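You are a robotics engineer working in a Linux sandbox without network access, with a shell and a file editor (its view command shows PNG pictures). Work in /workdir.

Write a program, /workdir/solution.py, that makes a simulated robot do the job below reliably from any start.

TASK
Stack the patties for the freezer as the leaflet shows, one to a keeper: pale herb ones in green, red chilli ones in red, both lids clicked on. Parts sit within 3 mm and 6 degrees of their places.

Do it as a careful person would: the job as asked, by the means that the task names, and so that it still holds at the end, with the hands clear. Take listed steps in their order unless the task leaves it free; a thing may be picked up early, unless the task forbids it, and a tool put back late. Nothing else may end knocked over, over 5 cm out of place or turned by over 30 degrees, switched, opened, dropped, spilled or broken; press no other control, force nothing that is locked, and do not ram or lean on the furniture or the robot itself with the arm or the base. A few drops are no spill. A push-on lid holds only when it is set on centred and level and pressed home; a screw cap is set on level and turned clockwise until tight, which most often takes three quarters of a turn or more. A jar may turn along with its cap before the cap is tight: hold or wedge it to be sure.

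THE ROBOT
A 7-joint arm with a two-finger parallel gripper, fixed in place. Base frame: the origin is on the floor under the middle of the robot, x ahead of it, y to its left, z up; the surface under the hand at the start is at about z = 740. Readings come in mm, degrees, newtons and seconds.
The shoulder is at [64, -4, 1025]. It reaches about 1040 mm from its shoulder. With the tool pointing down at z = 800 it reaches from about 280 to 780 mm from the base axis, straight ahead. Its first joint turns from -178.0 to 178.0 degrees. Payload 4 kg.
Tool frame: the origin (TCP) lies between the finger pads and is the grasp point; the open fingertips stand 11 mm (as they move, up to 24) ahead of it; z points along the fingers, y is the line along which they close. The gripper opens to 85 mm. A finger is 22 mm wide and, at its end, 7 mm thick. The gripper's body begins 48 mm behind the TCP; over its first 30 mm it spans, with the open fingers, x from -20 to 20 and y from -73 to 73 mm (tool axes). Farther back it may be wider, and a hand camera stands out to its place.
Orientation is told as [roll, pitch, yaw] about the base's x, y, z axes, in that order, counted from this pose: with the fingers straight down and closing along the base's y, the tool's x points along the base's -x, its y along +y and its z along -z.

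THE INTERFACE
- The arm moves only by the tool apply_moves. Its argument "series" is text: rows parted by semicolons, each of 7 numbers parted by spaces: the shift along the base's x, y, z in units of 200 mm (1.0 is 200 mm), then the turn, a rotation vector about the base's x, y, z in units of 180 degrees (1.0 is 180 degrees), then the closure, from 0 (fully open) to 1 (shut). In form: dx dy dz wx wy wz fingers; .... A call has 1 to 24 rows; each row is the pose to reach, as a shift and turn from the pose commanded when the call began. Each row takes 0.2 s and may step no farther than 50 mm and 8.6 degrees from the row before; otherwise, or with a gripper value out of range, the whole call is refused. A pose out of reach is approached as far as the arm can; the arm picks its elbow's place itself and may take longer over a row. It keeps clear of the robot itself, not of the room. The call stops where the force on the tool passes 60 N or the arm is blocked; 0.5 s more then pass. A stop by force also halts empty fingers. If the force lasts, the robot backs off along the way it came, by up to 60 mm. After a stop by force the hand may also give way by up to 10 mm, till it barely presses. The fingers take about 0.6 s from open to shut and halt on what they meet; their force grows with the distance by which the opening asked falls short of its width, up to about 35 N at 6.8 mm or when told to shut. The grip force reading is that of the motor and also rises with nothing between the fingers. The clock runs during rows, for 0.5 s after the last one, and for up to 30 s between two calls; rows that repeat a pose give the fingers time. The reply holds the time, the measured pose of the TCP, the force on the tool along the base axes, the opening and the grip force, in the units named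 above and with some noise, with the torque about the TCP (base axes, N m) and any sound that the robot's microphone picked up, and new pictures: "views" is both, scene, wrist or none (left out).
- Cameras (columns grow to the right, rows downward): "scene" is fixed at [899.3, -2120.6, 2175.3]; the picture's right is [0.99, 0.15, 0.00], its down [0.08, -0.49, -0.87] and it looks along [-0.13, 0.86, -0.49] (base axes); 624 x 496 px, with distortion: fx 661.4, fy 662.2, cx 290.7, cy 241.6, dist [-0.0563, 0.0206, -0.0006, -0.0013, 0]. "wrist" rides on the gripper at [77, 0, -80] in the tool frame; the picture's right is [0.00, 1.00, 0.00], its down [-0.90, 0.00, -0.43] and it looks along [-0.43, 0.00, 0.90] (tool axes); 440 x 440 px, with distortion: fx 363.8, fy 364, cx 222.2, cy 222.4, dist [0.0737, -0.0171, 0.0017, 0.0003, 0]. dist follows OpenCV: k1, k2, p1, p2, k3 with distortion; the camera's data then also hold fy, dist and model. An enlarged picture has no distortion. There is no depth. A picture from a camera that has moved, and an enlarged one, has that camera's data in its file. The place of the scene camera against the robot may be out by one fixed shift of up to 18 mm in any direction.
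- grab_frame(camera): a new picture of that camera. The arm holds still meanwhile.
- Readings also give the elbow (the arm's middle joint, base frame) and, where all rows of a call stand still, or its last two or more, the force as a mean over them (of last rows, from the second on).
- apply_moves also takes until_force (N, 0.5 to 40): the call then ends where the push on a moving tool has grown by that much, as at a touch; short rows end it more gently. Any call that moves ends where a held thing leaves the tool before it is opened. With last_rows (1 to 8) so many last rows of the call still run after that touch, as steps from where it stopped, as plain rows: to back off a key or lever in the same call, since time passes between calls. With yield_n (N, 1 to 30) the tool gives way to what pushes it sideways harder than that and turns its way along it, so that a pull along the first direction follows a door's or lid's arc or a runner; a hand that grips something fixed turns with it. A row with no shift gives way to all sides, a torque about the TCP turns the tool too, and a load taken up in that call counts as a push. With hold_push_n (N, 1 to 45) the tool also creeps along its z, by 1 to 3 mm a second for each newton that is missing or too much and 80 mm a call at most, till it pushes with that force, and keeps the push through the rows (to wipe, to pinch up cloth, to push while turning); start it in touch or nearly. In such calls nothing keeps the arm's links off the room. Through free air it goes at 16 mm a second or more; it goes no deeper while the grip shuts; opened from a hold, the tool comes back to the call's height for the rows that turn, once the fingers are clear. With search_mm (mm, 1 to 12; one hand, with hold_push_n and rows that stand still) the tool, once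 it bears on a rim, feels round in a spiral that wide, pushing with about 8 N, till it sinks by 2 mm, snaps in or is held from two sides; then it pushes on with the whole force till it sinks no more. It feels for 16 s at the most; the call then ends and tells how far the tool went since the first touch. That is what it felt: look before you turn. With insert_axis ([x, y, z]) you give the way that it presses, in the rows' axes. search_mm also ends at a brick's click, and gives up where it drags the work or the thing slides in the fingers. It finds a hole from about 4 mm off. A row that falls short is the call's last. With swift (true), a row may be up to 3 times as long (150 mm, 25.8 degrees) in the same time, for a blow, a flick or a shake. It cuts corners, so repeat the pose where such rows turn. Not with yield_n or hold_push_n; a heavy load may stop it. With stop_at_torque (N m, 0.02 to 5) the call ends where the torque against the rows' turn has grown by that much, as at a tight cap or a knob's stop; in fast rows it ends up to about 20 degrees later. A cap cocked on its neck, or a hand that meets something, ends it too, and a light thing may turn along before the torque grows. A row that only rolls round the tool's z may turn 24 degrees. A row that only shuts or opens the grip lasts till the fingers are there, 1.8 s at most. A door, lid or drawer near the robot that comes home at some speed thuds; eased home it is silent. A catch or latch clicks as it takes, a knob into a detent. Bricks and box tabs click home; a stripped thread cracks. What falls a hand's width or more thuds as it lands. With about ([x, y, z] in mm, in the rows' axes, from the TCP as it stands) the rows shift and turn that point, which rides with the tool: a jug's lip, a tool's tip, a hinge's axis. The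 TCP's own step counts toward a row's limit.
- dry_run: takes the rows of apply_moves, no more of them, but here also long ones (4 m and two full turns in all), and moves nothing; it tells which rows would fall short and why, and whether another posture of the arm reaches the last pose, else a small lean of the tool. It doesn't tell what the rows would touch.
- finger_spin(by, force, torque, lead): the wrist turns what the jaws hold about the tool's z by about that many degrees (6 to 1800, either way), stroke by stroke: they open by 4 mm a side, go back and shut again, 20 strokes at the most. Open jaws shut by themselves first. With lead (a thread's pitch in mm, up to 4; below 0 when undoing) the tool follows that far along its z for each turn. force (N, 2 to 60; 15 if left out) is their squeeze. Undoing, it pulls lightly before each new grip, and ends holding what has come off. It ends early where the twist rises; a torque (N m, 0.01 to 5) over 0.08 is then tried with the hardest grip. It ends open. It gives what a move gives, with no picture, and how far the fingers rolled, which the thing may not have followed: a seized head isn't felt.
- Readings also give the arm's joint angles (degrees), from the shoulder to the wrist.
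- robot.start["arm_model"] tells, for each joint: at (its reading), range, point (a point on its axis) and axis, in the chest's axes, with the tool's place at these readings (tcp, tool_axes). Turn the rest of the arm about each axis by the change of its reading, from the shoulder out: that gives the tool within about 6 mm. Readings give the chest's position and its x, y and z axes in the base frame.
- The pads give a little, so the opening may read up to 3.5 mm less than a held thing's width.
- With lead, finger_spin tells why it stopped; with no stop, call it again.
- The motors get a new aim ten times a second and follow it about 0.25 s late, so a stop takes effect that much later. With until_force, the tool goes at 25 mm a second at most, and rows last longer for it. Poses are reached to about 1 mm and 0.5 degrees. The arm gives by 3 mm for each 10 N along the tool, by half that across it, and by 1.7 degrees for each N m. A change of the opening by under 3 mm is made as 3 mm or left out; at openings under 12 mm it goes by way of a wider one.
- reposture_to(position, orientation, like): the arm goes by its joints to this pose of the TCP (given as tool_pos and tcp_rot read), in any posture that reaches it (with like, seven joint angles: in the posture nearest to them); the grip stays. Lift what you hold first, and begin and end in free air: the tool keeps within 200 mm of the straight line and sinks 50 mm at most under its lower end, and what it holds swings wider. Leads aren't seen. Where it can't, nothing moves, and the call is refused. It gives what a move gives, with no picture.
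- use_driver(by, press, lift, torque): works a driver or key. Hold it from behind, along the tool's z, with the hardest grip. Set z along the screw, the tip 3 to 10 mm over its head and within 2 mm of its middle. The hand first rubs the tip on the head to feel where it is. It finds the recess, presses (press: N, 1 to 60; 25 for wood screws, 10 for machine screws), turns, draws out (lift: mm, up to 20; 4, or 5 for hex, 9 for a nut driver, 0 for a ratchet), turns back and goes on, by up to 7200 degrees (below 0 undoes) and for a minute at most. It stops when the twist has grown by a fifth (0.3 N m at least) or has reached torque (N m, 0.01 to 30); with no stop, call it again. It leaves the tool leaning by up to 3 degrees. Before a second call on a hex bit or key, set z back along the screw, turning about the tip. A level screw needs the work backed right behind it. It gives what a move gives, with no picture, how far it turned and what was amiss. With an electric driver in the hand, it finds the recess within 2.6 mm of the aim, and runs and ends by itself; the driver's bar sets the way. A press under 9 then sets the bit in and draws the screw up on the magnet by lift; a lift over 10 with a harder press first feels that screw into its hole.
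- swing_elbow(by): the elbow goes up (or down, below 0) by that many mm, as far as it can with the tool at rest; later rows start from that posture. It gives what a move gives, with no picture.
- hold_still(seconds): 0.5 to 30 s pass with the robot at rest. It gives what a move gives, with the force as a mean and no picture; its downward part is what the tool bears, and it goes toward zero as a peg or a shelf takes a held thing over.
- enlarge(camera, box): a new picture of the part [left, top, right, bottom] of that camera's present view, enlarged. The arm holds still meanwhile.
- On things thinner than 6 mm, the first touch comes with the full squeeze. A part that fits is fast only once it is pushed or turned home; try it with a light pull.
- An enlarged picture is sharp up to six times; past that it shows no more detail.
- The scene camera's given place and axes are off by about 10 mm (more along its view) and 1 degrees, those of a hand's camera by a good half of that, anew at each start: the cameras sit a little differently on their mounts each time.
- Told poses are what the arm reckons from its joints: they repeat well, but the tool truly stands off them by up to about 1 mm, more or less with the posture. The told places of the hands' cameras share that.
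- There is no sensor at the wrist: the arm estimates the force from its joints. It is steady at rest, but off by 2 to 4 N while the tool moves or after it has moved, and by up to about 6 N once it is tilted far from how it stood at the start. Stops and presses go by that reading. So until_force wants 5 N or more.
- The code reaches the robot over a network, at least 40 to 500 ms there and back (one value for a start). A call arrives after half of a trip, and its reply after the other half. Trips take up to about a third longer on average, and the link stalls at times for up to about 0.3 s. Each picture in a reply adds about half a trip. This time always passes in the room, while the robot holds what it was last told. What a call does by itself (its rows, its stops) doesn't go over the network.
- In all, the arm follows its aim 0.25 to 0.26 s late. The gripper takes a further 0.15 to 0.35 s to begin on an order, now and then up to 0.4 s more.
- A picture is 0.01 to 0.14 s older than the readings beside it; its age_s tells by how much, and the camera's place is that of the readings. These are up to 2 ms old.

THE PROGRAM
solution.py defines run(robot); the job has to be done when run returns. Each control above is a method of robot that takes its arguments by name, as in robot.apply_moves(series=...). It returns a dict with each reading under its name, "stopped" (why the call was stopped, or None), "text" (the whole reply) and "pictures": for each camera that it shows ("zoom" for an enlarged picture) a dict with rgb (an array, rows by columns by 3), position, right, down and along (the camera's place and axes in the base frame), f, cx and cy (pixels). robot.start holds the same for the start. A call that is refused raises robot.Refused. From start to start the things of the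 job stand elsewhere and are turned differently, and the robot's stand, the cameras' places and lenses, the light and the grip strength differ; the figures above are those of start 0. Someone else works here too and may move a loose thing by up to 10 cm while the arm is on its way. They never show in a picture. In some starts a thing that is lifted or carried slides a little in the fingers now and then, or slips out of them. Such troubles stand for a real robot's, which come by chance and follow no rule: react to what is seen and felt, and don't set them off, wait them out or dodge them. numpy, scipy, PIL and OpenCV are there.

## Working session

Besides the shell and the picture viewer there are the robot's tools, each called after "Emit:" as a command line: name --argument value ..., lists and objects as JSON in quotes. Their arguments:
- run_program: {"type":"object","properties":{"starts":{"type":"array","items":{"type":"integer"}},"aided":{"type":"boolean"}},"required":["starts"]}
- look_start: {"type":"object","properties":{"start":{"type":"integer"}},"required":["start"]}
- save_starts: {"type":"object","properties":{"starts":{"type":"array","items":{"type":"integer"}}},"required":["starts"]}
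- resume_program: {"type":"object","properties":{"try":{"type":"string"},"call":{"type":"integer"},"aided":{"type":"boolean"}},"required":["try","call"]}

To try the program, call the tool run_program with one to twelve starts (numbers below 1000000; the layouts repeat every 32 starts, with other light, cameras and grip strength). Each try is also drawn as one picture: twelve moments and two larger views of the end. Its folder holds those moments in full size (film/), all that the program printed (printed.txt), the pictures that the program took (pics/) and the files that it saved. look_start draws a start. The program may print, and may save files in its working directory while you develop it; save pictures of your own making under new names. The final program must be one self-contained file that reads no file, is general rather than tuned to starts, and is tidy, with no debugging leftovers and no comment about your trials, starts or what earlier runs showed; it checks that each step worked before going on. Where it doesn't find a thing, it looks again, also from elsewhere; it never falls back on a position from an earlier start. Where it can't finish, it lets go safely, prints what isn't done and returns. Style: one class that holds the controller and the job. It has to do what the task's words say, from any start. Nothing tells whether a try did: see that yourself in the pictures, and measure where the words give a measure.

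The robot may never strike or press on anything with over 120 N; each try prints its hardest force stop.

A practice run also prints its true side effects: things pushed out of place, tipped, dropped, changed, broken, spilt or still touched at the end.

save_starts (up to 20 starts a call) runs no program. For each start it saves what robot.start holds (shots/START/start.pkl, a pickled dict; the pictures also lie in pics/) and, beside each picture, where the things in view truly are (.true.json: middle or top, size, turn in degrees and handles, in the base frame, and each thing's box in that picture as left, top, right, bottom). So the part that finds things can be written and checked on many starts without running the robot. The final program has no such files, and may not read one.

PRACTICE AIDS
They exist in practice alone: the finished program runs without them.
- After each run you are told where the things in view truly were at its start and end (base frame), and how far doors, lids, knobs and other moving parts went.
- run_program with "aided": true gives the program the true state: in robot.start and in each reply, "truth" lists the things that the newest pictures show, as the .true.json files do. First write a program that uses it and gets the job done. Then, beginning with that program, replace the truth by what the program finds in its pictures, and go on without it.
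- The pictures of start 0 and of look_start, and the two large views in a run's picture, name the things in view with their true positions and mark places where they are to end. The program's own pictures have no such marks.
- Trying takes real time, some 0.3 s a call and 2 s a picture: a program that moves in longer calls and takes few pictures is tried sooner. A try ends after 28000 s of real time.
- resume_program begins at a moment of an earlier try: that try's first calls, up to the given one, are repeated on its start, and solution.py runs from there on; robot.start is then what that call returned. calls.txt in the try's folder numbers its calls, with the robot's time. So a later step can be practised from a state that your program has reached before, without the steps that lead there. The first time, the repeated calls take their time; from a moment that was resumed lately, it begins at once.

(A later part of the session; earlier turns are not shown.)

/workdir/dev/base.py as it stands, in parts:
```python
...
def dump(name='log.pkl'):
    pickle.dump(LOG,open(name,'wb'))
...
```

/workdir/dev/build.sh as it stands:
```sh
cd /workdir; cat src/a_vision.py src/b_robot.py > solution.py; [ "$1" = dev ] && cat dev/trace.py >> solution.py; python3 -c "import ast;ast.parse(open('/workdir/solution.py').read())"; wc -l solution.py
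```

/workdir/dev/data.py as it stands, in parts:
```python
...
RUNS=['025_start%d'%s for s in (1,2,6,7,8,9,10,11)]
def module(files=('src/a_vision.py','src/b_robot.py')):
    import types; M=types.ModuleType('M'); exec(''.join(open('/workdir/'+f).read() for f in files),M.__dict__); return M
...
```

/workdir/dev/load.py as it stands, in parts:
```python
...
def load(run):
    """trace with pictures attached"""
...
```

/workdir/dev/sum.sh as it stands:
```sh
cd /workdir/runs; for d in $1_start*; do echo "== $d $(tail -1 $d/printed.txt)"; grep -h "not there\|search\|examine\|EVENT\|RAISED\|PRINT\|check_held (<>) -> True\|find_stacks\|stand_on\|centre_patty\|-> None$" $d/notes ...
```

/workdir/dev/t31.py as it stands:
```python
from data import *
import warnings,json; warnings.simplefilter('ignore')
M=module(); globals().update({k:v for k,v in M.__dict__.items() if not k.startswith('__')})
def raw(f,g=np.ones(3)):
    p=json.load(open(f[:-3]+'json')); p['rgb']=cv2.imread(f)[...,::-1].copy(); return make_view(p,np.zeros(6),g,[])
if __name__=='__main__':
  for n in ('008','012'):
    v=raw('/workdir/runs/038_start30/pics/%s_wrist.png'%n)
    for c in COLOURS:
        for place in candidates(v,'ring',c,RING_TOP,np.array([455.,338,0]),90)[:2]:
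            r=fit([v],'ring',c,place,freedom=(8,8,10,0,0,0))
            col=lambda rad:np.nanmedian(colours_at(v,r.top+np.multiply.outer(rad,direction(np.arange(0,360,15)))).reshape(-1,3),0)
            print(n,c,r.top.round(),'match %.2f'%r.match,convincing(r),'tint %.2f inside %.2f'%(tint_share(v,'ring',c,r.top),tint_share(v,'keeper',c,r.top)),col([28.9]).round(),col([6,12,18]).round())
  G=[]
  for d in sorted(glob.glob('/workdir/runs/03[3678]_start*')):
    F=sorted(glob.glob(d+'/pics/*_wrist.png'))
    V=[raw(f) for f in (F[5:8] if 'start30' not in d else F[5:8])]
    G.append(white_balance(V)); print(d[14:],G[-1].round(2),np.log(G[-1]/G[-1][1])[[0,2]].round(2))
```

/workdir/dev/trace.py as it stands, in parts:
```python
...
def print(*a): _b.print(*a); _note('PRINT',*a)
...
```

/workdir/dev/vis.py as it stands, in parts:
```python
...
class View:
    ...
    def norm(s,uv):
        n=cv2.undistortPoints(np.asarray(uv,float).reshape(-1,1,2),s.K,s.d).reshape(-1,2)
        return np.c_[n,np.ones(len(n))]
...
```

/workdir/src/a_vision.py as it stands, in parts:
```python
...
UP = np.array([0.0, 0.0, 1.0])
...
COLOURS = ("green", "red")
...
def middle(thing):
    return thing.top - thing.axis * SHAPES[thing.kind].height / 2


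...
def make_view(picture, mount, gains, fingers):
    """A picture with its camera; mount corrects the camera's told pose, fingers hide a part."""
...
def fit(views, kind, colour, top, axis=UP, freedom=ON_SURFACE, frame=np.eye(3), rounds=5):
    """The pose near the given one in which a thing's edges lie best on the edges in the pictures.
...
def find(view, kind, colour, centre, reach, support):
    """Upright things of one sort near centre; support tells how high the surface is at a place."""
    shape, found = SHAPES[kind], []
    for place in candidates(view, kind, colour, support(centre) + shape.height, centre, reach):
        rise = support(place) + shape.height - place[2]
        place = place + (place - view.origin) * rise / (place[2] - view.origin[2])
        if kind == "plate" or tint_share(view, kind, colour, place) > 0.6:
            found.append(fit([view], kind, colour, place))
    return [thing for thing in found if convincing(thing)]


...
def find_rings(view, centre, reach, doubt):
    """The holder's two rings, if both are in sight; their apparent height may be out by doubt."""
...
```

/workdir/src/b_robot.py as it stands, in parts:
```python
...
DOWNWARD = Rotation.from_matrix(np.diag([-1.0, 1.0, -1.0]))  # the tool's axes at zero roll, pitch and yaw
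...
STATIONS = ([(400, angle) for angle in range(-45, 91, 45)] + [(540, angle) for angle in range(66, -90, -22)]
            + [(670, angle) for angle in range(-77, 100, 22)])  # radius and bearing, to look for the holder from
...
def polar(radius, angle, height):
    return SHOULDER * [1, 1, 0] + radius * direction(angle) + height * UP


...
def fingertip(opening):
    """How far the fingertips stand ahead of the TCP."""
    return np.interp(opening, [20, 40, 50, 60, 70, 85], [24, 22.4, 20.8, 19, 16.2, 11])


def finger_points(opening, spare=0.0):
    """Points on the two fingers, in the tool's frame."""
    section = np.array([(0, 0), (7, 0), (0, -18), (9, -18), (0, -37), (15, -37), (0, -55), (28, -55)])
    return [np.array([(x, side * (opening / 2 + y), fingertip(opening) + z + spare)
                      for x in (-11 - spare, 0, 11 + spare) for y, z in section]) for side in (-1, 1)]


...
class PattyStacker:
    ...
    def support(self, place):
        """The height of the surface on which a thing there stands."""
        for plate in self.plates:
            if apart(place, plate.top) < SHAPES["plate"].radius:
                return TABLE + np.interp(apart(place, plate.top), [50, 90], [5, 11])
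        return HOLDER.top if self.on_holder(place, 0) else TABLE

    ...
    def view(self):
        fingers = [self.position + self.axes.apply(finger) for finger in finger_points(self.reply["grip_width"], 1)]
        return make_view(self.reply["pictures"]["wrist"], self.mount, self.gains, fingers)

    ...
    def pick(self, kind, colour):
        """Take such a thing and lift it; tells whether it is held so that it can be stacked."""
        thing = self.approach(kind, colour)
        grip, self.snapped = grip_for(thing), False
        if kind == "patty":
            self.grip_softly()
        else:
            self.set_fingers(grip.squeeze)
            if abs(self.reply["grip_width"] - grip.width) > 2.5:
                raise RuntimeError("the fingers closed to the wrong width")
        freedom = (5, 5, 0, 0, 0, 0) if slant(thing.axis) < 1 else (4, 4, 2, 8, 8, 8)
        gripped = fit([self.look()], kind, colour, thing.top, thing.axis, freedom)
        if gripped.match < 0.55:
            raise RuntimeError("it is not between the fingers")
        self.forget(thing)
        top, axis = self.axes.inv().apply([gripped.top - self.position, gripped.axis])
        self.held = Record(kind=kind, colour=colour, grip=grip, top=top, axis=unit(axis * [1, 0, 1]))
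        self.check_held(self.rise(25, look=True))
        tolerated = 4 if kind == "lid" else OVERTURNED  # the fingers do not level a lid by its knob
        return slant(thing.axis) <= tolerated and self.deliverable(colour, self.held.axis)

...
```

Emit:
run_program --starts '[5,67,72,36,38,248]' --aided true

```text
start 5: the program ran to its end; ended at 877 s after 450 calls; force stops 0; side effects: none; picture: runs/050_start5/film.png
truly, at the start (base frame, mm): keeper holder middle [624.0, 305.0, 749.0], turned 135.0 degrees; green keeper middle [443.0, 341.0, 758.0], turned -142.0 degrees; herb patty middle [498.0, 525.0, 754.0], turned 131.0 degrees; green keeper middle [380.0, 277.0, 758.0], turned 53.0 degrees; herb patty middle [415.0, 634.0, 749.0], turned 29.0 degrees; green keeper middle [344.0, 374.0, 758.0], turned 114.0 degrees; herb patty middle [284.0, 561.0, 749.0], turned -143.0 degrees; chilli patty middle [797.0, 281.0, 749.0], turned 130.0 degrees; red keeper middle [909.0, -82.0, 758.0], turned -118.0 degrees; chilli patty middle [955.0, 26.0, 749.0], turned 58.0 degrees; red keeper middle [779.0, -43.0, 758.0], turned 143.0 degrees; chilli patty middle [710.0, 7.0, 749.0], turned 133.0 degrees; green lid middle [469.0, 216.0, 752.0], turned 112.0 degrees; red lid middle [567.0, 153.0, 752.0], turned -131.0 degrees; patty plate middle [508.0, 502.0, 747.0], turned 137.0 degrees
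truly, at the end (base frame, mm): keeper holder middle [624.0, 306.0, 749.0], turned 135.0 degrees; green keeper middle [658.0, 262.0, 770.0], turned -162.0 degrees; red keeper middle [580.0, 339.0, 770.0], turned -177.0 degrees; red keeper middle [579.0, 339.0, 830.0], turned -79.0 degrees; red keeper middle [580.0, 339.0, 800.0], turned 179.0 degrees; green lid middle [659.0, 262.0, 854.0], turned 108.0 degrees; red lid middle [579.0, 339.0, 854.0], turned -115.0 degrees
Both stacks are filled and closed.

start 67: the program ran to its end; ended at 973 s after 439 calls; force stops 0; side effects: none; picture: runs/050_start67/film.png
truly, at the start (base frame, mm): keeper holder middle [493.0, -50.0, 749.0], turned -90.0 degrees; green keeper middle [375.0, 11.0, 758.0], turned 151.0 degrees; herb patty middle [342.0, 155.0, 749.0], turned 176.0 degrees; green keeper middle [602.0, 39.0, 758.0], turned 3.0 degrees; herb patty middle [568.0, 379.0, 749.0], turned 85.0 degrees; green keeper middle [342.0, 313.0, 758.0], turned 151.0 degrees; herb patty middle [656.0, 237.0, 749.0], turned -156.0 degrees; red keeper middle [358.0, -189.0, 758.0], turned -126.0 degrees; red keeper middle [329.0, -291.0, 758.0], turned 94.0 degrees; chilli patty middle [597.0, -46.0, 749.0], turned -16.0 degrees; red keeper middle [382.0, -376.0, 758.0], turned 101.0 degrees; chilli patty middle [396.0, -489.0, 749.0], turned -162.0 degrees; green lid middle [328.0, -81.0, 752.0], turned 98.0 degrees; red lid middle [613.0, -165.0, 752.0], turned 172.0 degrees; patty plate middle [530.0, 210.0, 747.0], turned 90.0 degrees; leaflet middle [798.0, -63.0, 873.0], turned -84.0 degrees
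truly, at the end (base frame, mm): keeper holder middle [493.0, -50.0, 749.0], turned -90.0 degrees; green keeper middle [501.0, 5.0, 800.0], turned 148.0 degrees; green keeper middle [500.0, 5.0, 770.0], turned -18.0 degrees; green keeper middle [501.0, 6.0, 830.0], turned 103.0 degrees; red keeper middle [501.0, -105.0, 770.0], turned -107.0 degrees; red keeper middle [501.0, -105.0, 800.0], turned 127.0 degrees; red keeper middle [500.0, -105.0, 830.0], turned 137.0 degrees; green lid middle [501.0, 6.0, 854.0], turned 116.0 degrees; red lid middle [500.0, -105.0, 854.0], turned 175.0 degrees; patty plate middle [530.0, -310.0, 747.0], turned 90.0 degrees
Both stacks are filled and closed.

start 72: the program ran to its end; ended at 815 s after 439 calls; force stops 0; side effects: none; picture: runs/050_start72/film.png
truly, at the start (base frame, mm): keeper holder middle [593.0, 288.0, 749.0], turned -51.0 degrees; green keeper middle [378.0, 257.0, 758.0], turned 128.0 degrees; herb patty middle [391.0, 551.0, 754.0], turned 160.0 degrees; green keeper middle [328.0, 335.0, 758.0], turned -121.0 degrees; herb patty middle [548.0, 473.0, 749.0], turned -151.0 degrees; green keeper middle [203.0, 408.0, 758.0], turned -35.0 degrees; herb patty middle [257.0, 463.0, 749.0], turned 45.0 degrees; red keeper middle [627.0, 20.0, 758.0], turned 41.0 degrees; chilli patty middle [500.0, 76.0, 749.0], turned 168.0 degrees; red keeper middle [664.0, -111.0, 758.0], turned -42.0 degrees; chilli patty middle [919.0, 147.0, 749.0], turned 35.0 degrees; red keeper middle [715.0, -41.0, 758.0], turned 131.0 degrees; chilli patty middle [927.0, 38.0, 749.0], turned 99.0 degrees; green lid middle [475.0, 221.0, 752.0], turned 86.0 degrees; red lid middle [582.0, 131.0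, 752.0], turned -133.0 degrees
truly, at the end (base frame, mm): keeper holder middle [593.0, 288.0, 749.0], turned -51.0 degrees; green keeper middle [564.0, 335.0, 770.0], turned 122.0 degrees; green keeper middle [565.0, 335.0, 800.0], turned -138.0 degrees; green keeper middle [565.0, 335.0, 830.0], turned -71.0 degrees; red keeper middle [634.0, 250.0, 770.0], turned 64.0 degrees; red keeper middle [634.0, 250.0, 830.0], turned -9.0 degrees; red keeper middle [634.0, 250.0, 800.0], turned 157.0 degrees; green lid middle [565.0, 335.0, 854.0], turned 108.0 degrees; red lid middle [634.0, 250.0, 854.0], turned -124.0 degrees
Both stacks are filled and closed.

start 36: the program ran to its end; ended at 1004 s after 504 calls; force stops 0; side effects: none; picture: runs/050_start36/film.png
truly, at the start (base frame, mm): keeper holder middle [591.0, 236.0, 749.0], turned -37.0 degrees; green keeper middle [395.0, 257.0, 758.0], turned 134.0 degrees; herb patty middle [303.0, 534.0, 749.0], turned -57.0 degrees; green keeper middle [316.0, 320.0, 758.0], turned -107.0 degrees; herb patty middle [521.0, 500.0, 755.0], turned -82.0 degrees; green keeper middle [216.0, 484.0, 758.0], turned -65.0 degrees; herb patty middle [449.0, 410.0, 755.0], turned 46.0 degrees; red keeper middle [615.0, 49.0, 758.0], turned 135.0 degrees; chilli patty middle [775.0, 222.0, 749.0], turned 28.0 degrees; red keeper middle [675.0, -13.0, 758.0], turned -154.0 degrees; chilli patty middle [910.0, 162.0, 749.0], turned -172.0 degrees; red keeper middle [793.0, -120.0, 758.0], turned 114.0 degrees; chilli patty middle [635.0, 357.0, 749.0], turned -111.0 degrees; green lid middle [465.0, 180.0, 752.0], turned -179.0 degrees; red lid middle [537.0, 95.0, 752.0], turned 26.0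 degrees; patty plate middle [482.0, 458.0, 747.0], turned 137.0 degrees
truly, at the end (base frame, mm): keeper holder middle [591.0, 236.0, 749.0], turned -37.0 degrees; green keeper middle [551.0, 275.0, 770.0], turned 127.0 degrees; green keeper middle [552.0, 276.0, 800.0], turned -129.0 degrees; green keeper middle [551.0, 276.0, 830.0], turned -108.0 degrees; red keeper middle [639.0, 209.0, 770.0], turned 115.0 degrees; red keeper middle [638.0, 209.0, 800.0], turned -133.0 degrees; red keeper middle [638.0, 208.0, 830.0], turned 144.0 degrees; green lid middle [551.0, 276.0, 854.0], turned -157.0 degrees; red lid middle [638.0, 208.0, 854.0], turned 35.0 degrees
herb patty: it is not between the fingers
herb patty: it is not between the fingers
herb patty: it is no longer held properly
Both stacks are filled and closed.

start 38: the program ran to its end; ended at 769 s after 414 calls; force stops 0; side effects: none; picture: runs/050_start38/film.png
truly, at the start (base frame, mm): keeper holder middle [566.0, 326.0, 749.0], turned -46.0 degrees; green keeper middle [368.0, 314.0, 758.0], turned 138.0 degrees; herb patty middle [269.0, 654.0, 749.0], turned -128.0 degrees; green keeper middle [284.0, 349.0, 758.0], turned -140.0 degrees; herb patty middle [467.0, 510.0, 754.0], turned -155.0 degrees; green keeper middle [263.0, 491.0, 758.0], turned -37.0 degrees; herb patty middle [618.0, 448.0, 749.0], turned 137.0 degrees; red keeper middle [732.0, 254.0, 758.0], turned 37.0 degrees; chilli patty middle [790.0, 80.0, 754.0], turned 135.0 degrees; red keeper middle [612.0, 108.0, 758.0], turned 69.0 degrees; chilli patty middle [875.0, 238.0, 749.0], turned 41.0 degrees; red keeper middle [804.0, -116.0, 758.0], turned 71.0 degrees; chilli patty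 middle [708.0, -28.0, 749.0], turned -138.0 degrees; green lid middle [459.0, 266.0, 752.0], turned -169.0 degrees; red lid middle [663.0, 201.0, 752.0], turned 123.0 degrees; patty plate middle [424.0, 535.0, 747.0], turned 135.0 degrees
truly, at the end (base frame, mm): keeper holder middle [566.0, 326.0, 749.0], turned -46.0 degrees; green keeper middle [533.0, 371.0, 770.0], turned 131.0 degrees; green keeper middle [534.0, 371.0, 800.0], turned -158.0 degrees; green keeper middle [534.0, 371.0, 830.0], turned -66.0 degrees; red keeper middle [610.0, 292.0, 770.0], turned 45.0 degrees; red keeper middle [611.0, 292.0, 800.0], turned 85.0 degrees; red keeper middle [610.0, 291.0, 830.0], turned 107.0 degrees; green lid middle [534.0, 371.0, 854.0], turned -149.0 degrees; red lid middle [610.0, 291.0, 854.0], turned 167.0 degrees
Both stacks are filled and closed.

start 248: the program ran to its end; ended at 868 s after 433 calls; force stops 0; side effects: none; picture: runs/050_start248/film.png
truly, at the start (base frame, mm): keeper holder middle [491.0, 312.0, 749.0], turned 37.0 degrees; green keeper middle [299.0, 305.0, 758.0], turned 136.0 degrees; herb patty middle [225.0, 416.0, 749.0], turned -43.0 degrees; green keeper middle [199.0, 323.0, 758.0], turned -143.0 degrees; herb patty middle [458.0, 495.0, 749.0], turned 106.0 degrees; green keeper middle [99.0, 545.0, 758.0], turned -132.0 degrees; herb patty middle [520.0, 571.0, 749.0], turned 140.0 degrees; red keeper middle [568.0, -81.0, 758.0], turned -49.0 degrees; chilli patty middle [493.0, 94.0, 749.0], turned 129.0 degrees; red keeper middle [564.0, 35.0, 758.0], turned 127.0 degrees; chilli patty middle [739.0, 89.0, 754.0], turned 139.0 degrees; red keeper middle [729.0, -155.0, 758.0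], turned -150.0 degrees; chilli patty middle [625.0, 251.0, 749.0], turned 131.0 degrees; green lid middle [352.0, 211.0, 752.0], turned 31.0 degrees; red lid middle [536.0, 174.0, 752.0], turned 151.0 degrees; patty plate middle [711.0, 113.0, 747.0], turned 142.0 degrees
truly, at the end (base frame, mm): keeper holder middle [491.0, 312.0, 749.0], turned 37.0 degrees; green keeper middle [443.0, 285.0, 770.0], turned 121.0 degrees; green keeper middle [442.0, 284.0, 800.0], turned -174.0 degrees; green keeper middle [442.0, 284.0, 830.0], turned -180.0 degrees; red keeper middle [531.0, 351.0, 800.0], turned -54.0 degrees; red keeper middle [531.0, 351.0, 770.0], turned 109.0 degrees; red keeper middle [531.0, 351.0, 830.0], turned -152.0 degrees; green lid middle [442.0, 284.0, 854.0], turned 66.0 degrees; red lid middle [531.0, 351.0, 854.0], turned 117.0 degrees
Both stacks are filled and closed.
```

```bash
cd /workdir/dev && OMP_NUM_THREADS=1 python3 t40.py 050; sh sum.sh 050; grep -h "grip_softly\|approach <\|check_held\|PRINT\|plan_grasp" ../runs/050_start36/notes.txt | grep -B4 -A3 "PRINT" | cut -c1-200 | head -50
```

```text
12
keeper-ring mean [[-0.17, -0.19], [0.11, -0.32], [-0.25, -0.28]] sd [[0.63, 0.34], [0.84, 0.42], [0.9, 0.63]] 
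    dist 50/90/100 [[0.8, 0.7, 1.0], [1.0, 1.7, 1.8], [1.0, 1.8, 2.2]] share>3 [0. 0. 0.]
keeper step mean [[0.29, -0.13], [-0.36, 0.04]] sd [[0.8, 0.31], [0.48, 0.47]] 
    dist 50/90/100 [[1.0, 0.5], [1.4, 1.0], [1.4, 1.4]] share>3 [0. 0.]
patty-ring mean [[-0.31, -0.33], [0.17, -0.11], [-0.05, -0.4]] sd [[1.1, 0.7], [1.0, 0.8], [0.87, 0.96]] 
    dist 50/90/100 [[1.0, 1.1, 1.1], [2.0, 1.9, 1.9], [2.0, 2.0, 2.4]] share>3 [0. 0. 0.]
patty-keeper mean [[-0.13, -0.13], [0.05, 0.21], [0.2, -0.12]] sd [[0.81, 0.47], [0.83, 0.77], [0.74, 0.9]] 
    dist 50/90/100 [[1.0, 1.2, 1.0], [1.0, 1.4, 1.4], [2.0, 1.4, 2.2]] share>3 [0. 0. 0.]
patty tilt max [0 0 0] z [770. 800. 831.] [770. 800. 831.] holder moved [0. 1. 0.]
== 050_start248 Both stacks are filled and closed.
== 050_start36 Both stacks are filled and closed.
  45 t  153 search ('keeper', 'red') calls 1 <red keeper [674.2, -12.7, 776.0] tilt0 m0.99 s1.00> <red keeper [674.1, 67.6, 776.0] tilt0 m0.93 s1.00> <red keeper [792.2, -119.0, 776.0] tilt0 m0.98 s1.
 210 t  451 pick RAISED RuntimeError('it is not between the fingers')
 210 t  451 PRINT herb patty: it is not between the fingers
 227 t  489 pick RAISED RuntimeError('it is not between the fingers')
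 227 t  489 PRINT herb patty: it is not between the fingers
 267 t  563 check_held RAISED RuntimeError('it is no longer held properly')
 267 t  563 PRINT herb patty: it is no longer held properly
 273 t  577 stand_on_table () -> None 
== 050_start38 Both stacks are filled and closed.
== 050_start5 Both stacks are filled and closed.
== 050_start67 Both stacks are filled and closed.
== 050_start72 Both stacks are filled and closed.
 194 t  423 check_held (<>) -> False w59.5 f17.7 err [-0.6, 0.7, -0.3] tilt 0/0
 197 t  430 plan_grasp (<green patty [520.5, 501.3, 766.0] tilt0 m1.00 s1.00>) -> (0,0) 
 201 t  438 approach <green patty [521.2, 501.8, 766.0] tilt0 m1.00 s1.00> err [0.2, 1.8, 1.5] tilt 0/1
 209 t  449 grip_softly () -> None asked 49.70 f1.0
 210 t  451 PRINT herb patty: it is not between the fingers
 217 t  473 plan_grasp (<green patty [519.6, 501.3, 766.0] tilt0 m1.00 s1.00>) -> (0,0) 
 221 t  481 approach <green patty [520.3, 501.9, 766.0] tilt0 m1.00 s1.00> err [0.3, 1.9, 1.5] tilt 0/1
 226 t  488 grip_softly () -> None asked 49.90 f0.9
 227 t  489 PRINT herb patty: it is not between the fingers
 234 t  512 plan_grasp (<green patty [518.3, 501.3, 766.0] tilt0 m1.00 s1.00>) -> (0,0) 
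 238 t  520 approach <green patty [519.4, 502.3, 766.0] tilt0 m1.00 s1.00> err [0.4, 2.3, 1.5] tilt 0/0
 255 t  543 grip_softly () -> None asked 49.66 f1.3
 257 t  546 check_held (<>) -> False w50.1 f1.1 err [0.9, 3.8, 2.7] tilt 0/0
 258 t  550 check_held (<>) -> False w50.1 f0.7 err [1.9, 4.2, 2.1] tilt 0/0
 259 t  552 check_held (<>) -> False w50.1 f1.3 err [1.7, 3.1, 2.0] tilt 0/0
 267 t  563 check_held RAISED RuntimeError('it is no longer held properly')
 267 t  563 PRINT herb patty: it is no longer held properly
 293 t  616 plan_grasp (<red patty [635.0, 357.4, 759.0] tilt0 m1.00 s1.00>) -> (0,0) 
 297 t  624 approach <red patty [635.2, 357.5, 759.0] tilt0 m1.00 s1.00> err [0.2, 0.5, 0.5] tilt 0/0
 305 t  634 grip_softly () -> None asked 49.70 f1.3
--
 487 t  975 check_held (<>) -> False w21.2 f25.7 err [-0.6, 1.5, 0.4] tilt 0/0
 488 t  978 check_held (<>) -> False w21.2 f25.7 err [-0.5, 1.1, -0.1] tilt 0/0
 489 t  980 check_held (<>) -> False w21.2 f25.5 err [-0.9, 0.8, -0.1] tilt 0/0
 493 t  988 check_held (<>) -> False w21.2 f25.7 err [-0.7, 1.2, 0.2] tilt 0/0
 501 t  998 PRINT Both stacks are filled and closed.
```

```bash
cd /workdir/dev && python3 load.py 050_start36 4 195-212 256-268 && sed -n '/^ 19[5-9]/,/^ 29[0-3]/p' ../runs/050_start36/notes.txt | cut -c1-170 | tail -22
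```

```text
 231 t  500 in_place (<>,patty,green) -> False 
 232 t  503 in_place (<>,patty,green) -> False 
 233 t  507 in_place (<>,patty,green) -> False 
 233 t  507 arrived (patty,green) -> False 
 234 t  512 plan_grasp (<green patty [518.3, 501.3, 766.0] tilt0 m1.00 s1.00>) -> (0,0) 
 238 t  520 approach <green patty [519.4, 502.3, 766.0] tilt0 m1.00 s1.00> err [0.4, 2.3, 1.5] tilt 0/0
 255 t  543 grip_softly () -> None asked 49.66 f1.3
 257 t  546 check_held (<>) -> False w50.1 f1.1 err [0.9, 3.8, 2.7] tilt 0/0
 257 t  546 pick (patty,green) -> True 
 257 t  546 plan_delivery ([549.8, 276.3, 818.0]) -> (0,0) 
 258 t  550 check_held (<>) -> False w50.1 f0.7 err [1.9, 4.2, 2.1] tilt 0/0
 258 t  550 sight_rim (<>,green,50) -> 0.25 
 259 t  552 check_held (<>) -> False w50.1 f1.3 err [1.7, 3.1, 2.0] tilt 0/0
 267 t  563 check_held RAISED RuntimeError('it is no longer held properly')
 267 t  563 PRINT herb patty: it is no longer held properly
 273 t  577 UNWIND [627.5, 28.1, 1120.2] [7, 38, 13, 38, -8, 104, 4] [4, 12, 2, 80, 0, 89, 0] [145.0, 1.0, 1437.2]
 273 t  577 stand_on_table () -> None 
 273 t  577 clear_hand () -> None 
 274 t  581 in_place (<>,patty,green) -> True 
 274 t  581 arrived (patty,green) -> True 
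 282 t  595 pinch [551.0, 274.9, 798.0] -45 [('[0.2, -0.6]', 85.2), ('[0.4, -0.3]', 85.2), ('[-0.5, -0.8]', 85.2), ('[0.3, 0.2]', 85.2), ('[0.4, 0.2]', 60.1), ('[0.3, -0.
 292 t  612 pinch [551.0, 274.9, 798.0] 45 [('[0.6, -0.1]', 85.2), ('[-0.8, -0.3]', 85.2), ('[0.5, -0.2]', 85.2), ('[0.2, -0.0]', 85.2), ('[0.3, -0.0]', 60.1), ('[0.3, -0
```

View /tmp/s.png

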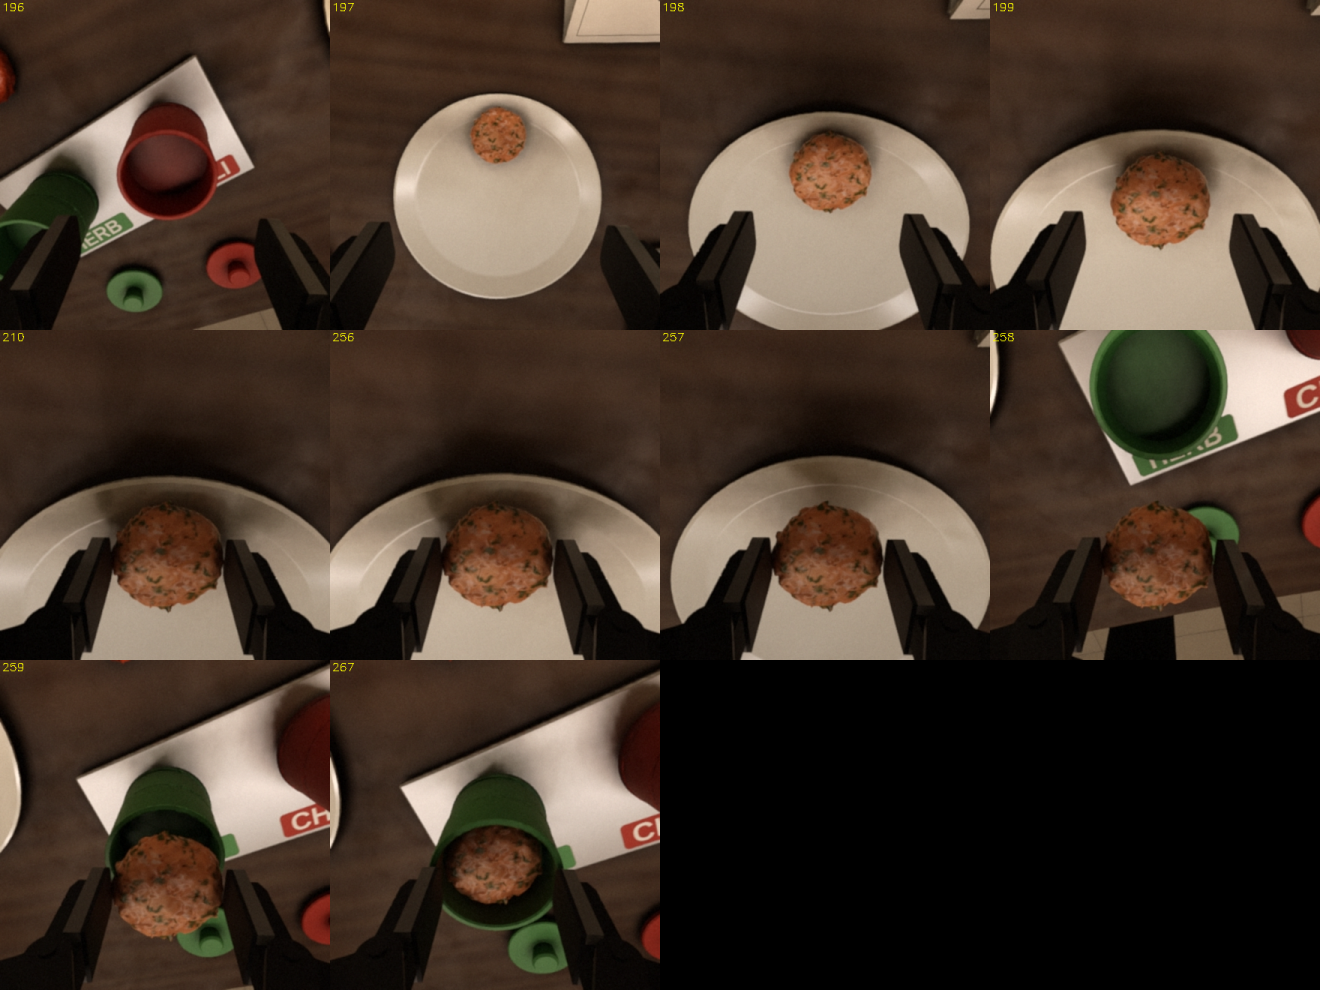

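```bash
cd /workdir/dev && cat > t50.py <<'E'
"""collect views of gripped and carried patties"""
from t31 import *
out=[]
for f in sorted(glob.glob('/workdir/runs/*/trace.pkl')):
    run=f.split('/')[-2]
    if int(run[:3])<30 or int(run[:3]) in(48,49): continue
    try: log=load(run)
    except Exception as e: continue
    Hs=[r['held'] for _,_,r in log if 'held' in r]
    if not Hs: continue
    for i,(k,kw,r) in enumerate(log):
        if i<2 or 'wrist' not in (r.get('pictures') or {}) or not r.get('truth') or not 48.5<r['grip_width']<51.5: continue
        P=np.array(r['tool_pos']); A=Rotation.from_euler('xyz',r['tcp_rot'],degrees=True)*DOWNWARD
        tip=P+A.apply([0,0,fingertip(50)])
        T=[t for t in r['truth'] if t['name'].endswith(' patty') and np.linalg.norm(tip-t['centre'])<8 and t['tilt']<4]
        if not T: continue
        t=T[0]; stage='grip' if log[i-1][0]=='hold_still' else 'lift' if log[i-2][0]=='hold_still' else 'carry'
        out.append(dict(run=run,i=i,stage=stage,colour='green' if 'herb' in t['name'] else 'red',c=np.array(t['centre'],float),P=P,A=A,w=r['grip_width'],pic=r['pictures']['wrist'],mount=Hs[0]['mount'],gains=Hs[0]['gains'],held=r.get('held')))
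pickle.dump(out,open('/tmp/t50.pkl','wb'))
import collections; print(collections.Counter((o['stage'],o['colour'],bool(o['stage']=='grip' and o['c'][2]>752)) for o in out))
for st in('lift','carry'):
  for c in COLOURS:
    X=[o for o in out if o['stage']==st and o['colour']==c and o['held']]
    E=np.array([o['A'].inv().apply(o['P']+o['A'].apply(o['held']['top']-o['held']['axis']*9.5)-o['c']) for o in X])
    print(st,c,len(X),E.mean(0).round(2),E.std(0).round(2),np.percentile(abs(E[:,0]),[50,90,99,100]).round(1))
    if st=='lift': print([(o['run'],o['i'],e.round(1).tolist(),o['c'][2]) for o,e in zip(X,E) if abs(e[0])>1.9])
E
cat > t51.py <<'E'
from t31 import *
out=pickle.load(open('/tmp/t50.pkl','rb'))
def mk(o):
    p=dict(o['pic']); p['rgb']=cv2.imread(p['file'])[...,::-1].copy()
    return make_view(p,o['mount'],o['gains'],[o['P']+o['A'].apply(x) for x in finger_points(o['w'],1)])
old=M.contrast
W={'r-b':[1,0,-1],'mix':[1,-.5,-.5],'r-g':[1,-1,0],'q':[1,-.75,-.25]}
rng=np.random.default_rng(0)
for colour in ('green','red'):
  for label,sel in(('plate',lambda o:o['stage']=='grip' and o['c'][2]>752),('table',lambda o:o['stage']=='grip' and o['c'][2]<=752),('carry',lambda o:o['stage']=='carry')):
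    X=[o for o in out if o['colour']==colour and sel(o)]
    X=X[::max(1,len(X)//70)] if label!='plate' else X
    V=[mk(o) for o in X]; N=rng.normal(0,1,(len(X),3))*[1,1,0]
    for n,w in W.items():
        if colour=='red' and n=='r-b': continue
        M.contrast=lambda k,c:np.float32(w)
        F=[fit([v],'patty',colour,o['c']+9.5*UP+d,UP,(5,5,0,0,0,0)) for o,v,d in zip(X,V,N)]
        E=np.array([o['A'].inv().apply(middle(f)-o['c']) for o,f in zip(X,F)]); m=np.array([f.match for f in F])
        print(colour,label,n,len(X),'match',np.percentile(m,[0,5,25,50]).round(2),'err',E.mean(0)[:2].round(2),E.std(0)[:2].round(2),'max',abs(E).max(0)[:2].round(1),flush=True)
E
OMP_NUM_THREADS=1 python3 t50.py && OMP_NUM_THREADS=1 timeout 500 python3 t51.py
```

```text
Counter({('carry', 'green', False): 376, ('carry', 'red', False): 342, ('lift', 'green', False): 133, ('lift', 'red', False): 126, ('grip', 'red', False): 108, ('grip', 'green', False): 90, ('grip', 'green', True): 45, ('grip', 'red', True): 19})
lift green 133 [-0.07 -0.08 -0.13] [0.9  0.91 0.61] [0.5 1.4 2.8 3.4]
[('032_start36', 284, [2.7, -1.8, -1.8], np.float64(780.0)), ('034_start70', 248, [2.7, 1.2, -0.9], np.float64(780.0)), ('044_start245', 127, [2.8, -0.5, -2.3], np.float64(779.0)), ('050_start36', 257, [3.4, -1.9, -2.7], np.float64(779.0))]
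lift red 126 [-0.26 -0.04 -0.18] [0.84 0.77 0.47] [0.5 1.6 2.1 2.2]
[('033_start69', 189, [-1.9, 0.5, -0.2], np.float64(774.0)), ('034_start68', 78, [-2.2, -0.6, -0.3], np.float64(775.0)), ('035_start71', 180, [-2.1, -0.2, -1.1], np.float64(775.0)), ('047_start5', 387, [-1.9, -1.0, -1.0], np.float64(775.0))]
carry green 376 [-0.04 -0.08 -0.11] [0.86 0.81 0.55] [0.5 1.3 2.8 3.7]
carry red 342 [-0.24  0.04 -0.14] [0.8  0.77 0.43] [0.6 1.4 2.1 2.4]
green plate r-b 45 match [0.57 0.64 0.8  0.87] err [-0.34 -0.27] [0.9  0.98] max [2.3 2.1]
green plate mix 45 match [0.46 0.52 0.71 0.8 ] err [-0.3  -0.28] [0.93 1.  ] max [2.3 2.1]
green plate r-g 45 match [0.41 0.46 0.58 0.66] err [-0.23 -0.28] [0.96 0.99] max [2.3 2.1]
green plate q 45 match [0.44 0.47 0.66 0.73] err [-0.26 -0.27] [0.94 0.99] max [2.3 2.1]
green table r-b 90 match [0.71 0.81 0.89 0.94] err [-0.11  0.01] [0.81 0.85] max [2.4 2.6]
green table mix 90 match [0.63 0.73 0.82 0.88] err [-0.09  0.  ] [0.81 0.84] max [2.4 2.6]
green table r-g 90 match [0.47 0.56 0.69 0.77] err [-0.04 -0.01] [0.82 0.83] max [2.3 2.6]
green table q 90 match [0.53 0.66 0.78 0.83] err [-0.06 -0.  ] [0.82 0.84] max [2.3 2.6]
green carry r-b 76 match [0.45 0.81 0.92 0.96] err [-0.36 -0.14] [0.75 0.77] max [2.4 2.4]
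green carry mix 76 match [0.47 0.74 0.87 0.93] err [-0.35 -0.12] [0.74 0.77] max [2.2 2.5]
green carry r-g 76 match [0.59 0.64 0.76 0.86] err [-0.24 -0.07] [0.78 0.81] max [1.9 2.9]
green carry q 76 match [0.59 0.72 0.82 0.91] err [-0.34 -0.11] [0.74 0.79] max [2.  2.7]
red plate mix 19 match [0.87 0.89 0.92 0.95] err [0.02 0.21] [0.75 0.77] max [1.8 2.3]
red plate r-g 19 match [0.87 0.9  0.92 0.96] err [-0.    0.18] [0.75 0.77] max [1.8 2.2]
red plate q 19 match [0.87 0.9  0.92 0.96] err [-0.   0.2] [0.76 0.77] max [1.8 2.3]
red table mix 108 match [0.82 0.9  0.94 0.96] err [-0.33 -0.07] [0.84 0.77] max [2.2 2.1]
red table r-g 108 match [0.82 0.88 0.94 0.96] err [-0.32 -0.06] [0.84 0.76] max [2.2 2.1]
red table q 108 match [0.82 0.9  0.94 0.96] err [-0.33 -0.06] [0.84 0.77] max [2.2 2.1]
red carry mix 86 match [0.57 0.77 0.89 0.94] err [-0.19  0.03] [0.76 0.76] max [2.3 1.9]
red carry r-g 86 match [0.57 0.75 0.87 0.94] err [-0.19  0.02] [0.77 0.76] max [2.3 1.9]
red carry q 86 match [0.57 0.76 0.89 0.94] err [-0.19  0.02] [0.76 0.75] max [2.3 1.9]
```

```bash
cd /workdir/dev && cat > t52.py <<'E'
import glob,pickle,numpy as np,re,collections
seen={}
for f in sorted(glob.glob('/workdir/runs/*/trace.pkl')):
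    log=pickle.load(open(f,'rb'))
    for i,(k,kw,r) in enumerate(log):
        T=r.get('truth') or []
        for p in T:
            if p['name']!='patty plate': continue
            for t in T:
                d=np.hypot(*np.subtract(t['centre'],p['centre'])[:2])
                if t is p or d>110 or t['centre'][2]>775 or np.linalg.norm(np.subtract(t['centre'],r['tool_pos']))<70: continue
                seen[(t['name'].split()[-1],tuple(t['centre']))]=(round(d),t['centre'][2],t['tilt'],i<40)
for kind in('patty','keeper','lid'):
    print(kind,sorted(collections.Counter(v for k,v in seen.items() if k[0]==kind).items()))
E
python3 t52.py | sed 's/np.float64//g; s/\.0//g; s/, /,/g' | cut -c1-2500; grep -h "approach <.* patty" ../runs/0[45]*/notes.txt | sed 's/.*patty \[[^,]*,[^,]*, \([0-9.]*\)\].*err \[[^,]*,[^,]*, \([-0-9.]*\)\].*/\1 \2/' | sort | uniq -c | sort -k2n | head -40; grep -h "survey" ../runs/050_start36/notes.txt | cut -c1-260
```

```text
patty [((16,754,0,False),1),((21,754,0,False),1),((25,754,0,False),2),((26,754,0,False),3),((29,754,0,False),1),((33,754,0,False),2),((34,754,0,False),1),((36,754,0,False),1),((37,754,0,False),2),((41,754,0,False),1),((42,754,0,False),1),((45,754,0,False),2),((48,754,0,False),2),((49,754,0,False),5),((50,754,0,False),2),((52,754,0,False),1),((54,754,0,False),2),((55,754,0,False),2),((56,754,0,False),1),((56,755,0,False),2),((57,755,0,False),1),((57,755,1,False),3),((58,755,2,False),1),((59,755,1,False),1),((59,755,2,False),1),((59,756,3,False),1),((60,756,3,False),1),((82,761,161,False),1)]
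keeper [((101,768,157,False),1)]
lid []
      1 758.8 0.3
     88 759.0 0.5
      1 763.1 -0.4
     13 764.0 0.5
      1 764.3 0.8
      1 764.4 0.9
      1 765.0 0.5
      1 765.7 1.2
      1 765.9 1.4
      3 766.0 1.5
  22 t  102 survey () -> None <None plate [481.4, 458.2, 753.0] tilt0 m1.00 s1.00> <None plate [822.1, 78.9, 753.0] tilt0 m1.00 s1.00> <red keeper [614.4, 50.5, 776.0] tilt0 m0.99 s1.00> <red keeper [674.0, -12.3, 776.0] tilt0 m0.98 s1.00> <green keeper [215.6
```

```bash
cd /workdir && python3 - <<'E'
def rep(a,b):
    global s
    assert s.count(a)==1,a
    s=s.replace(a,b)
p='src/b_robot.py'; s=open(p).read()
rep("[50, 90], [5, 11])","[54, 90], [5, 11])")
rep("if gripped.match < 0.55:",'if gripped.match < (0.42 if kind == "patty" else 0.55):')
open(p,'w').write(s)
p='src/a_vision.py'; s=open(p).read()
rep('''        rise = support(place) + shape.height - place[2]
        place = place + (place - view.origin) * rise / (place[2] - view.origin[2])
''','''        for _ in range(2):  # slide along the line of sight to the height of the surface there
            rise = support(place) + shape.height - place[2]
            place = place + (place - view.origin) * rise / (place[2] - view.origin[2])
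''')
open(p,'w').write(s)
E
cd dev; grep -l "find_rings" *.py | grep -v "_v[0-9]\|solution"; cat > t53.py <<'E'
"""replay the holder search on the first survey pictures of every recorded try"""
from t31 import *
import os
by={}
for d in sorted(glob.glob('/workdir/runs/0[3-5]*_start*')):
    F=sorted(glob.glob(d+'/pics/*_wrist.png'))
    if len(F)>30: by[d.split('start')[-1]]=(d,F)
part=int(sys.argv[1]); res=[]
for s,(d,F) in list(by.items())[part::2]:
    n=0
    for f,(radius,angle) in zip([f for f in F if not f.endswith('000_wrist.png')][:4],STATIONS):
        v=raw(f); n+=bool(find_rings(v,polar(radius+100,angle,0),350,14))
    res.append('%s:%d'%(s,n))
print(' '.join(res))
E
(OMP_NUM_THREADS=1 timeout 560 python3 t53.py 0 & OMP_NUM_THREADS=1 timeout 560 python3 t53.py 1; wait)
```

```text
t12.py
t13.py
t15.py
t21.py
t33.py
t4.py
38:1 64:1 66:1 69:1 77:1 68:2 72:1 73:1 104:1 109:1 76:1 99:1 17:1 19:1 21:1 23:1 25:1 27:1 29:1 220:1 245:1 249:1 270:1 1012:1 1014:1 1016:1 1018:1 1020:1 1022:1 5:1
36:1 42:2 65:1 67:1 74:2 79:0 70:1 71:1 101:1 106:2 75:1 78:1 16:1 18:1 20:1 22:1 24:1 26:1 28:1 31:2 224:1 248:1 269:1 30:1 1013:1 1015:1 1017:1 1019:1 1021:1 1023:2 9:1
```

```bash
cd /workdir && sh dev/build.sh && awk 'length>120' solution.py; grep -n "truth\|pickle\|open(" solution.py; cp solution.py dev/solution_v6_final.py; cp src/a_vision.py dev/a_vision_v6.py; cp src/b_robot.py dev/b_robot_v6.py; cat dev/verify.py
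```

```text
1280 solution.py
"""one row per run: the picture taken after each release over a stack"""
import sys,glob,json,cv2,numpy as np
rows=[]
for d in sorted(glob.glob('/workdir/runs/%s_start*'%sys.argv[1]),key=lambda d:int(d.split('start')[1])):
    F=sorted(glob.glob(d+'/pics/*_wrist.json'),key=lambda f:int(f.split('/')[-1].split('_')[0])); J=[json.load(open(f)) for f in F]
    ims=[]
    for a,b,f in zip(J,J[1:],F[1:]):
        s=np.subtract(b['position'],a['position'])
        if np.hypot(*s[:2])<5 and 52<s[2]<72 and np.dot(a['along'],b['along'])>0.999:
            im=cv2.imread(f[:-4]+'png')[170:390,112:332]; ims.append(cv2.resize(np.clip(im*1.35,0,255).astype(np.uint8),(104,104),interpolation=cv2.INTER_AREA))
    print(d[14:],len(ims))
    ims=(ims+[np.zeros((104,104,3),np.uint8)]*16)[:16]; row=np.hstack(ims); cv2.putText(row,d.split('start')[1],(2,14),0,0.5,(0,255,255),1); rows.append(row)
cv2.imwrite('/tmp/s.png',np.vstack(rows))
```

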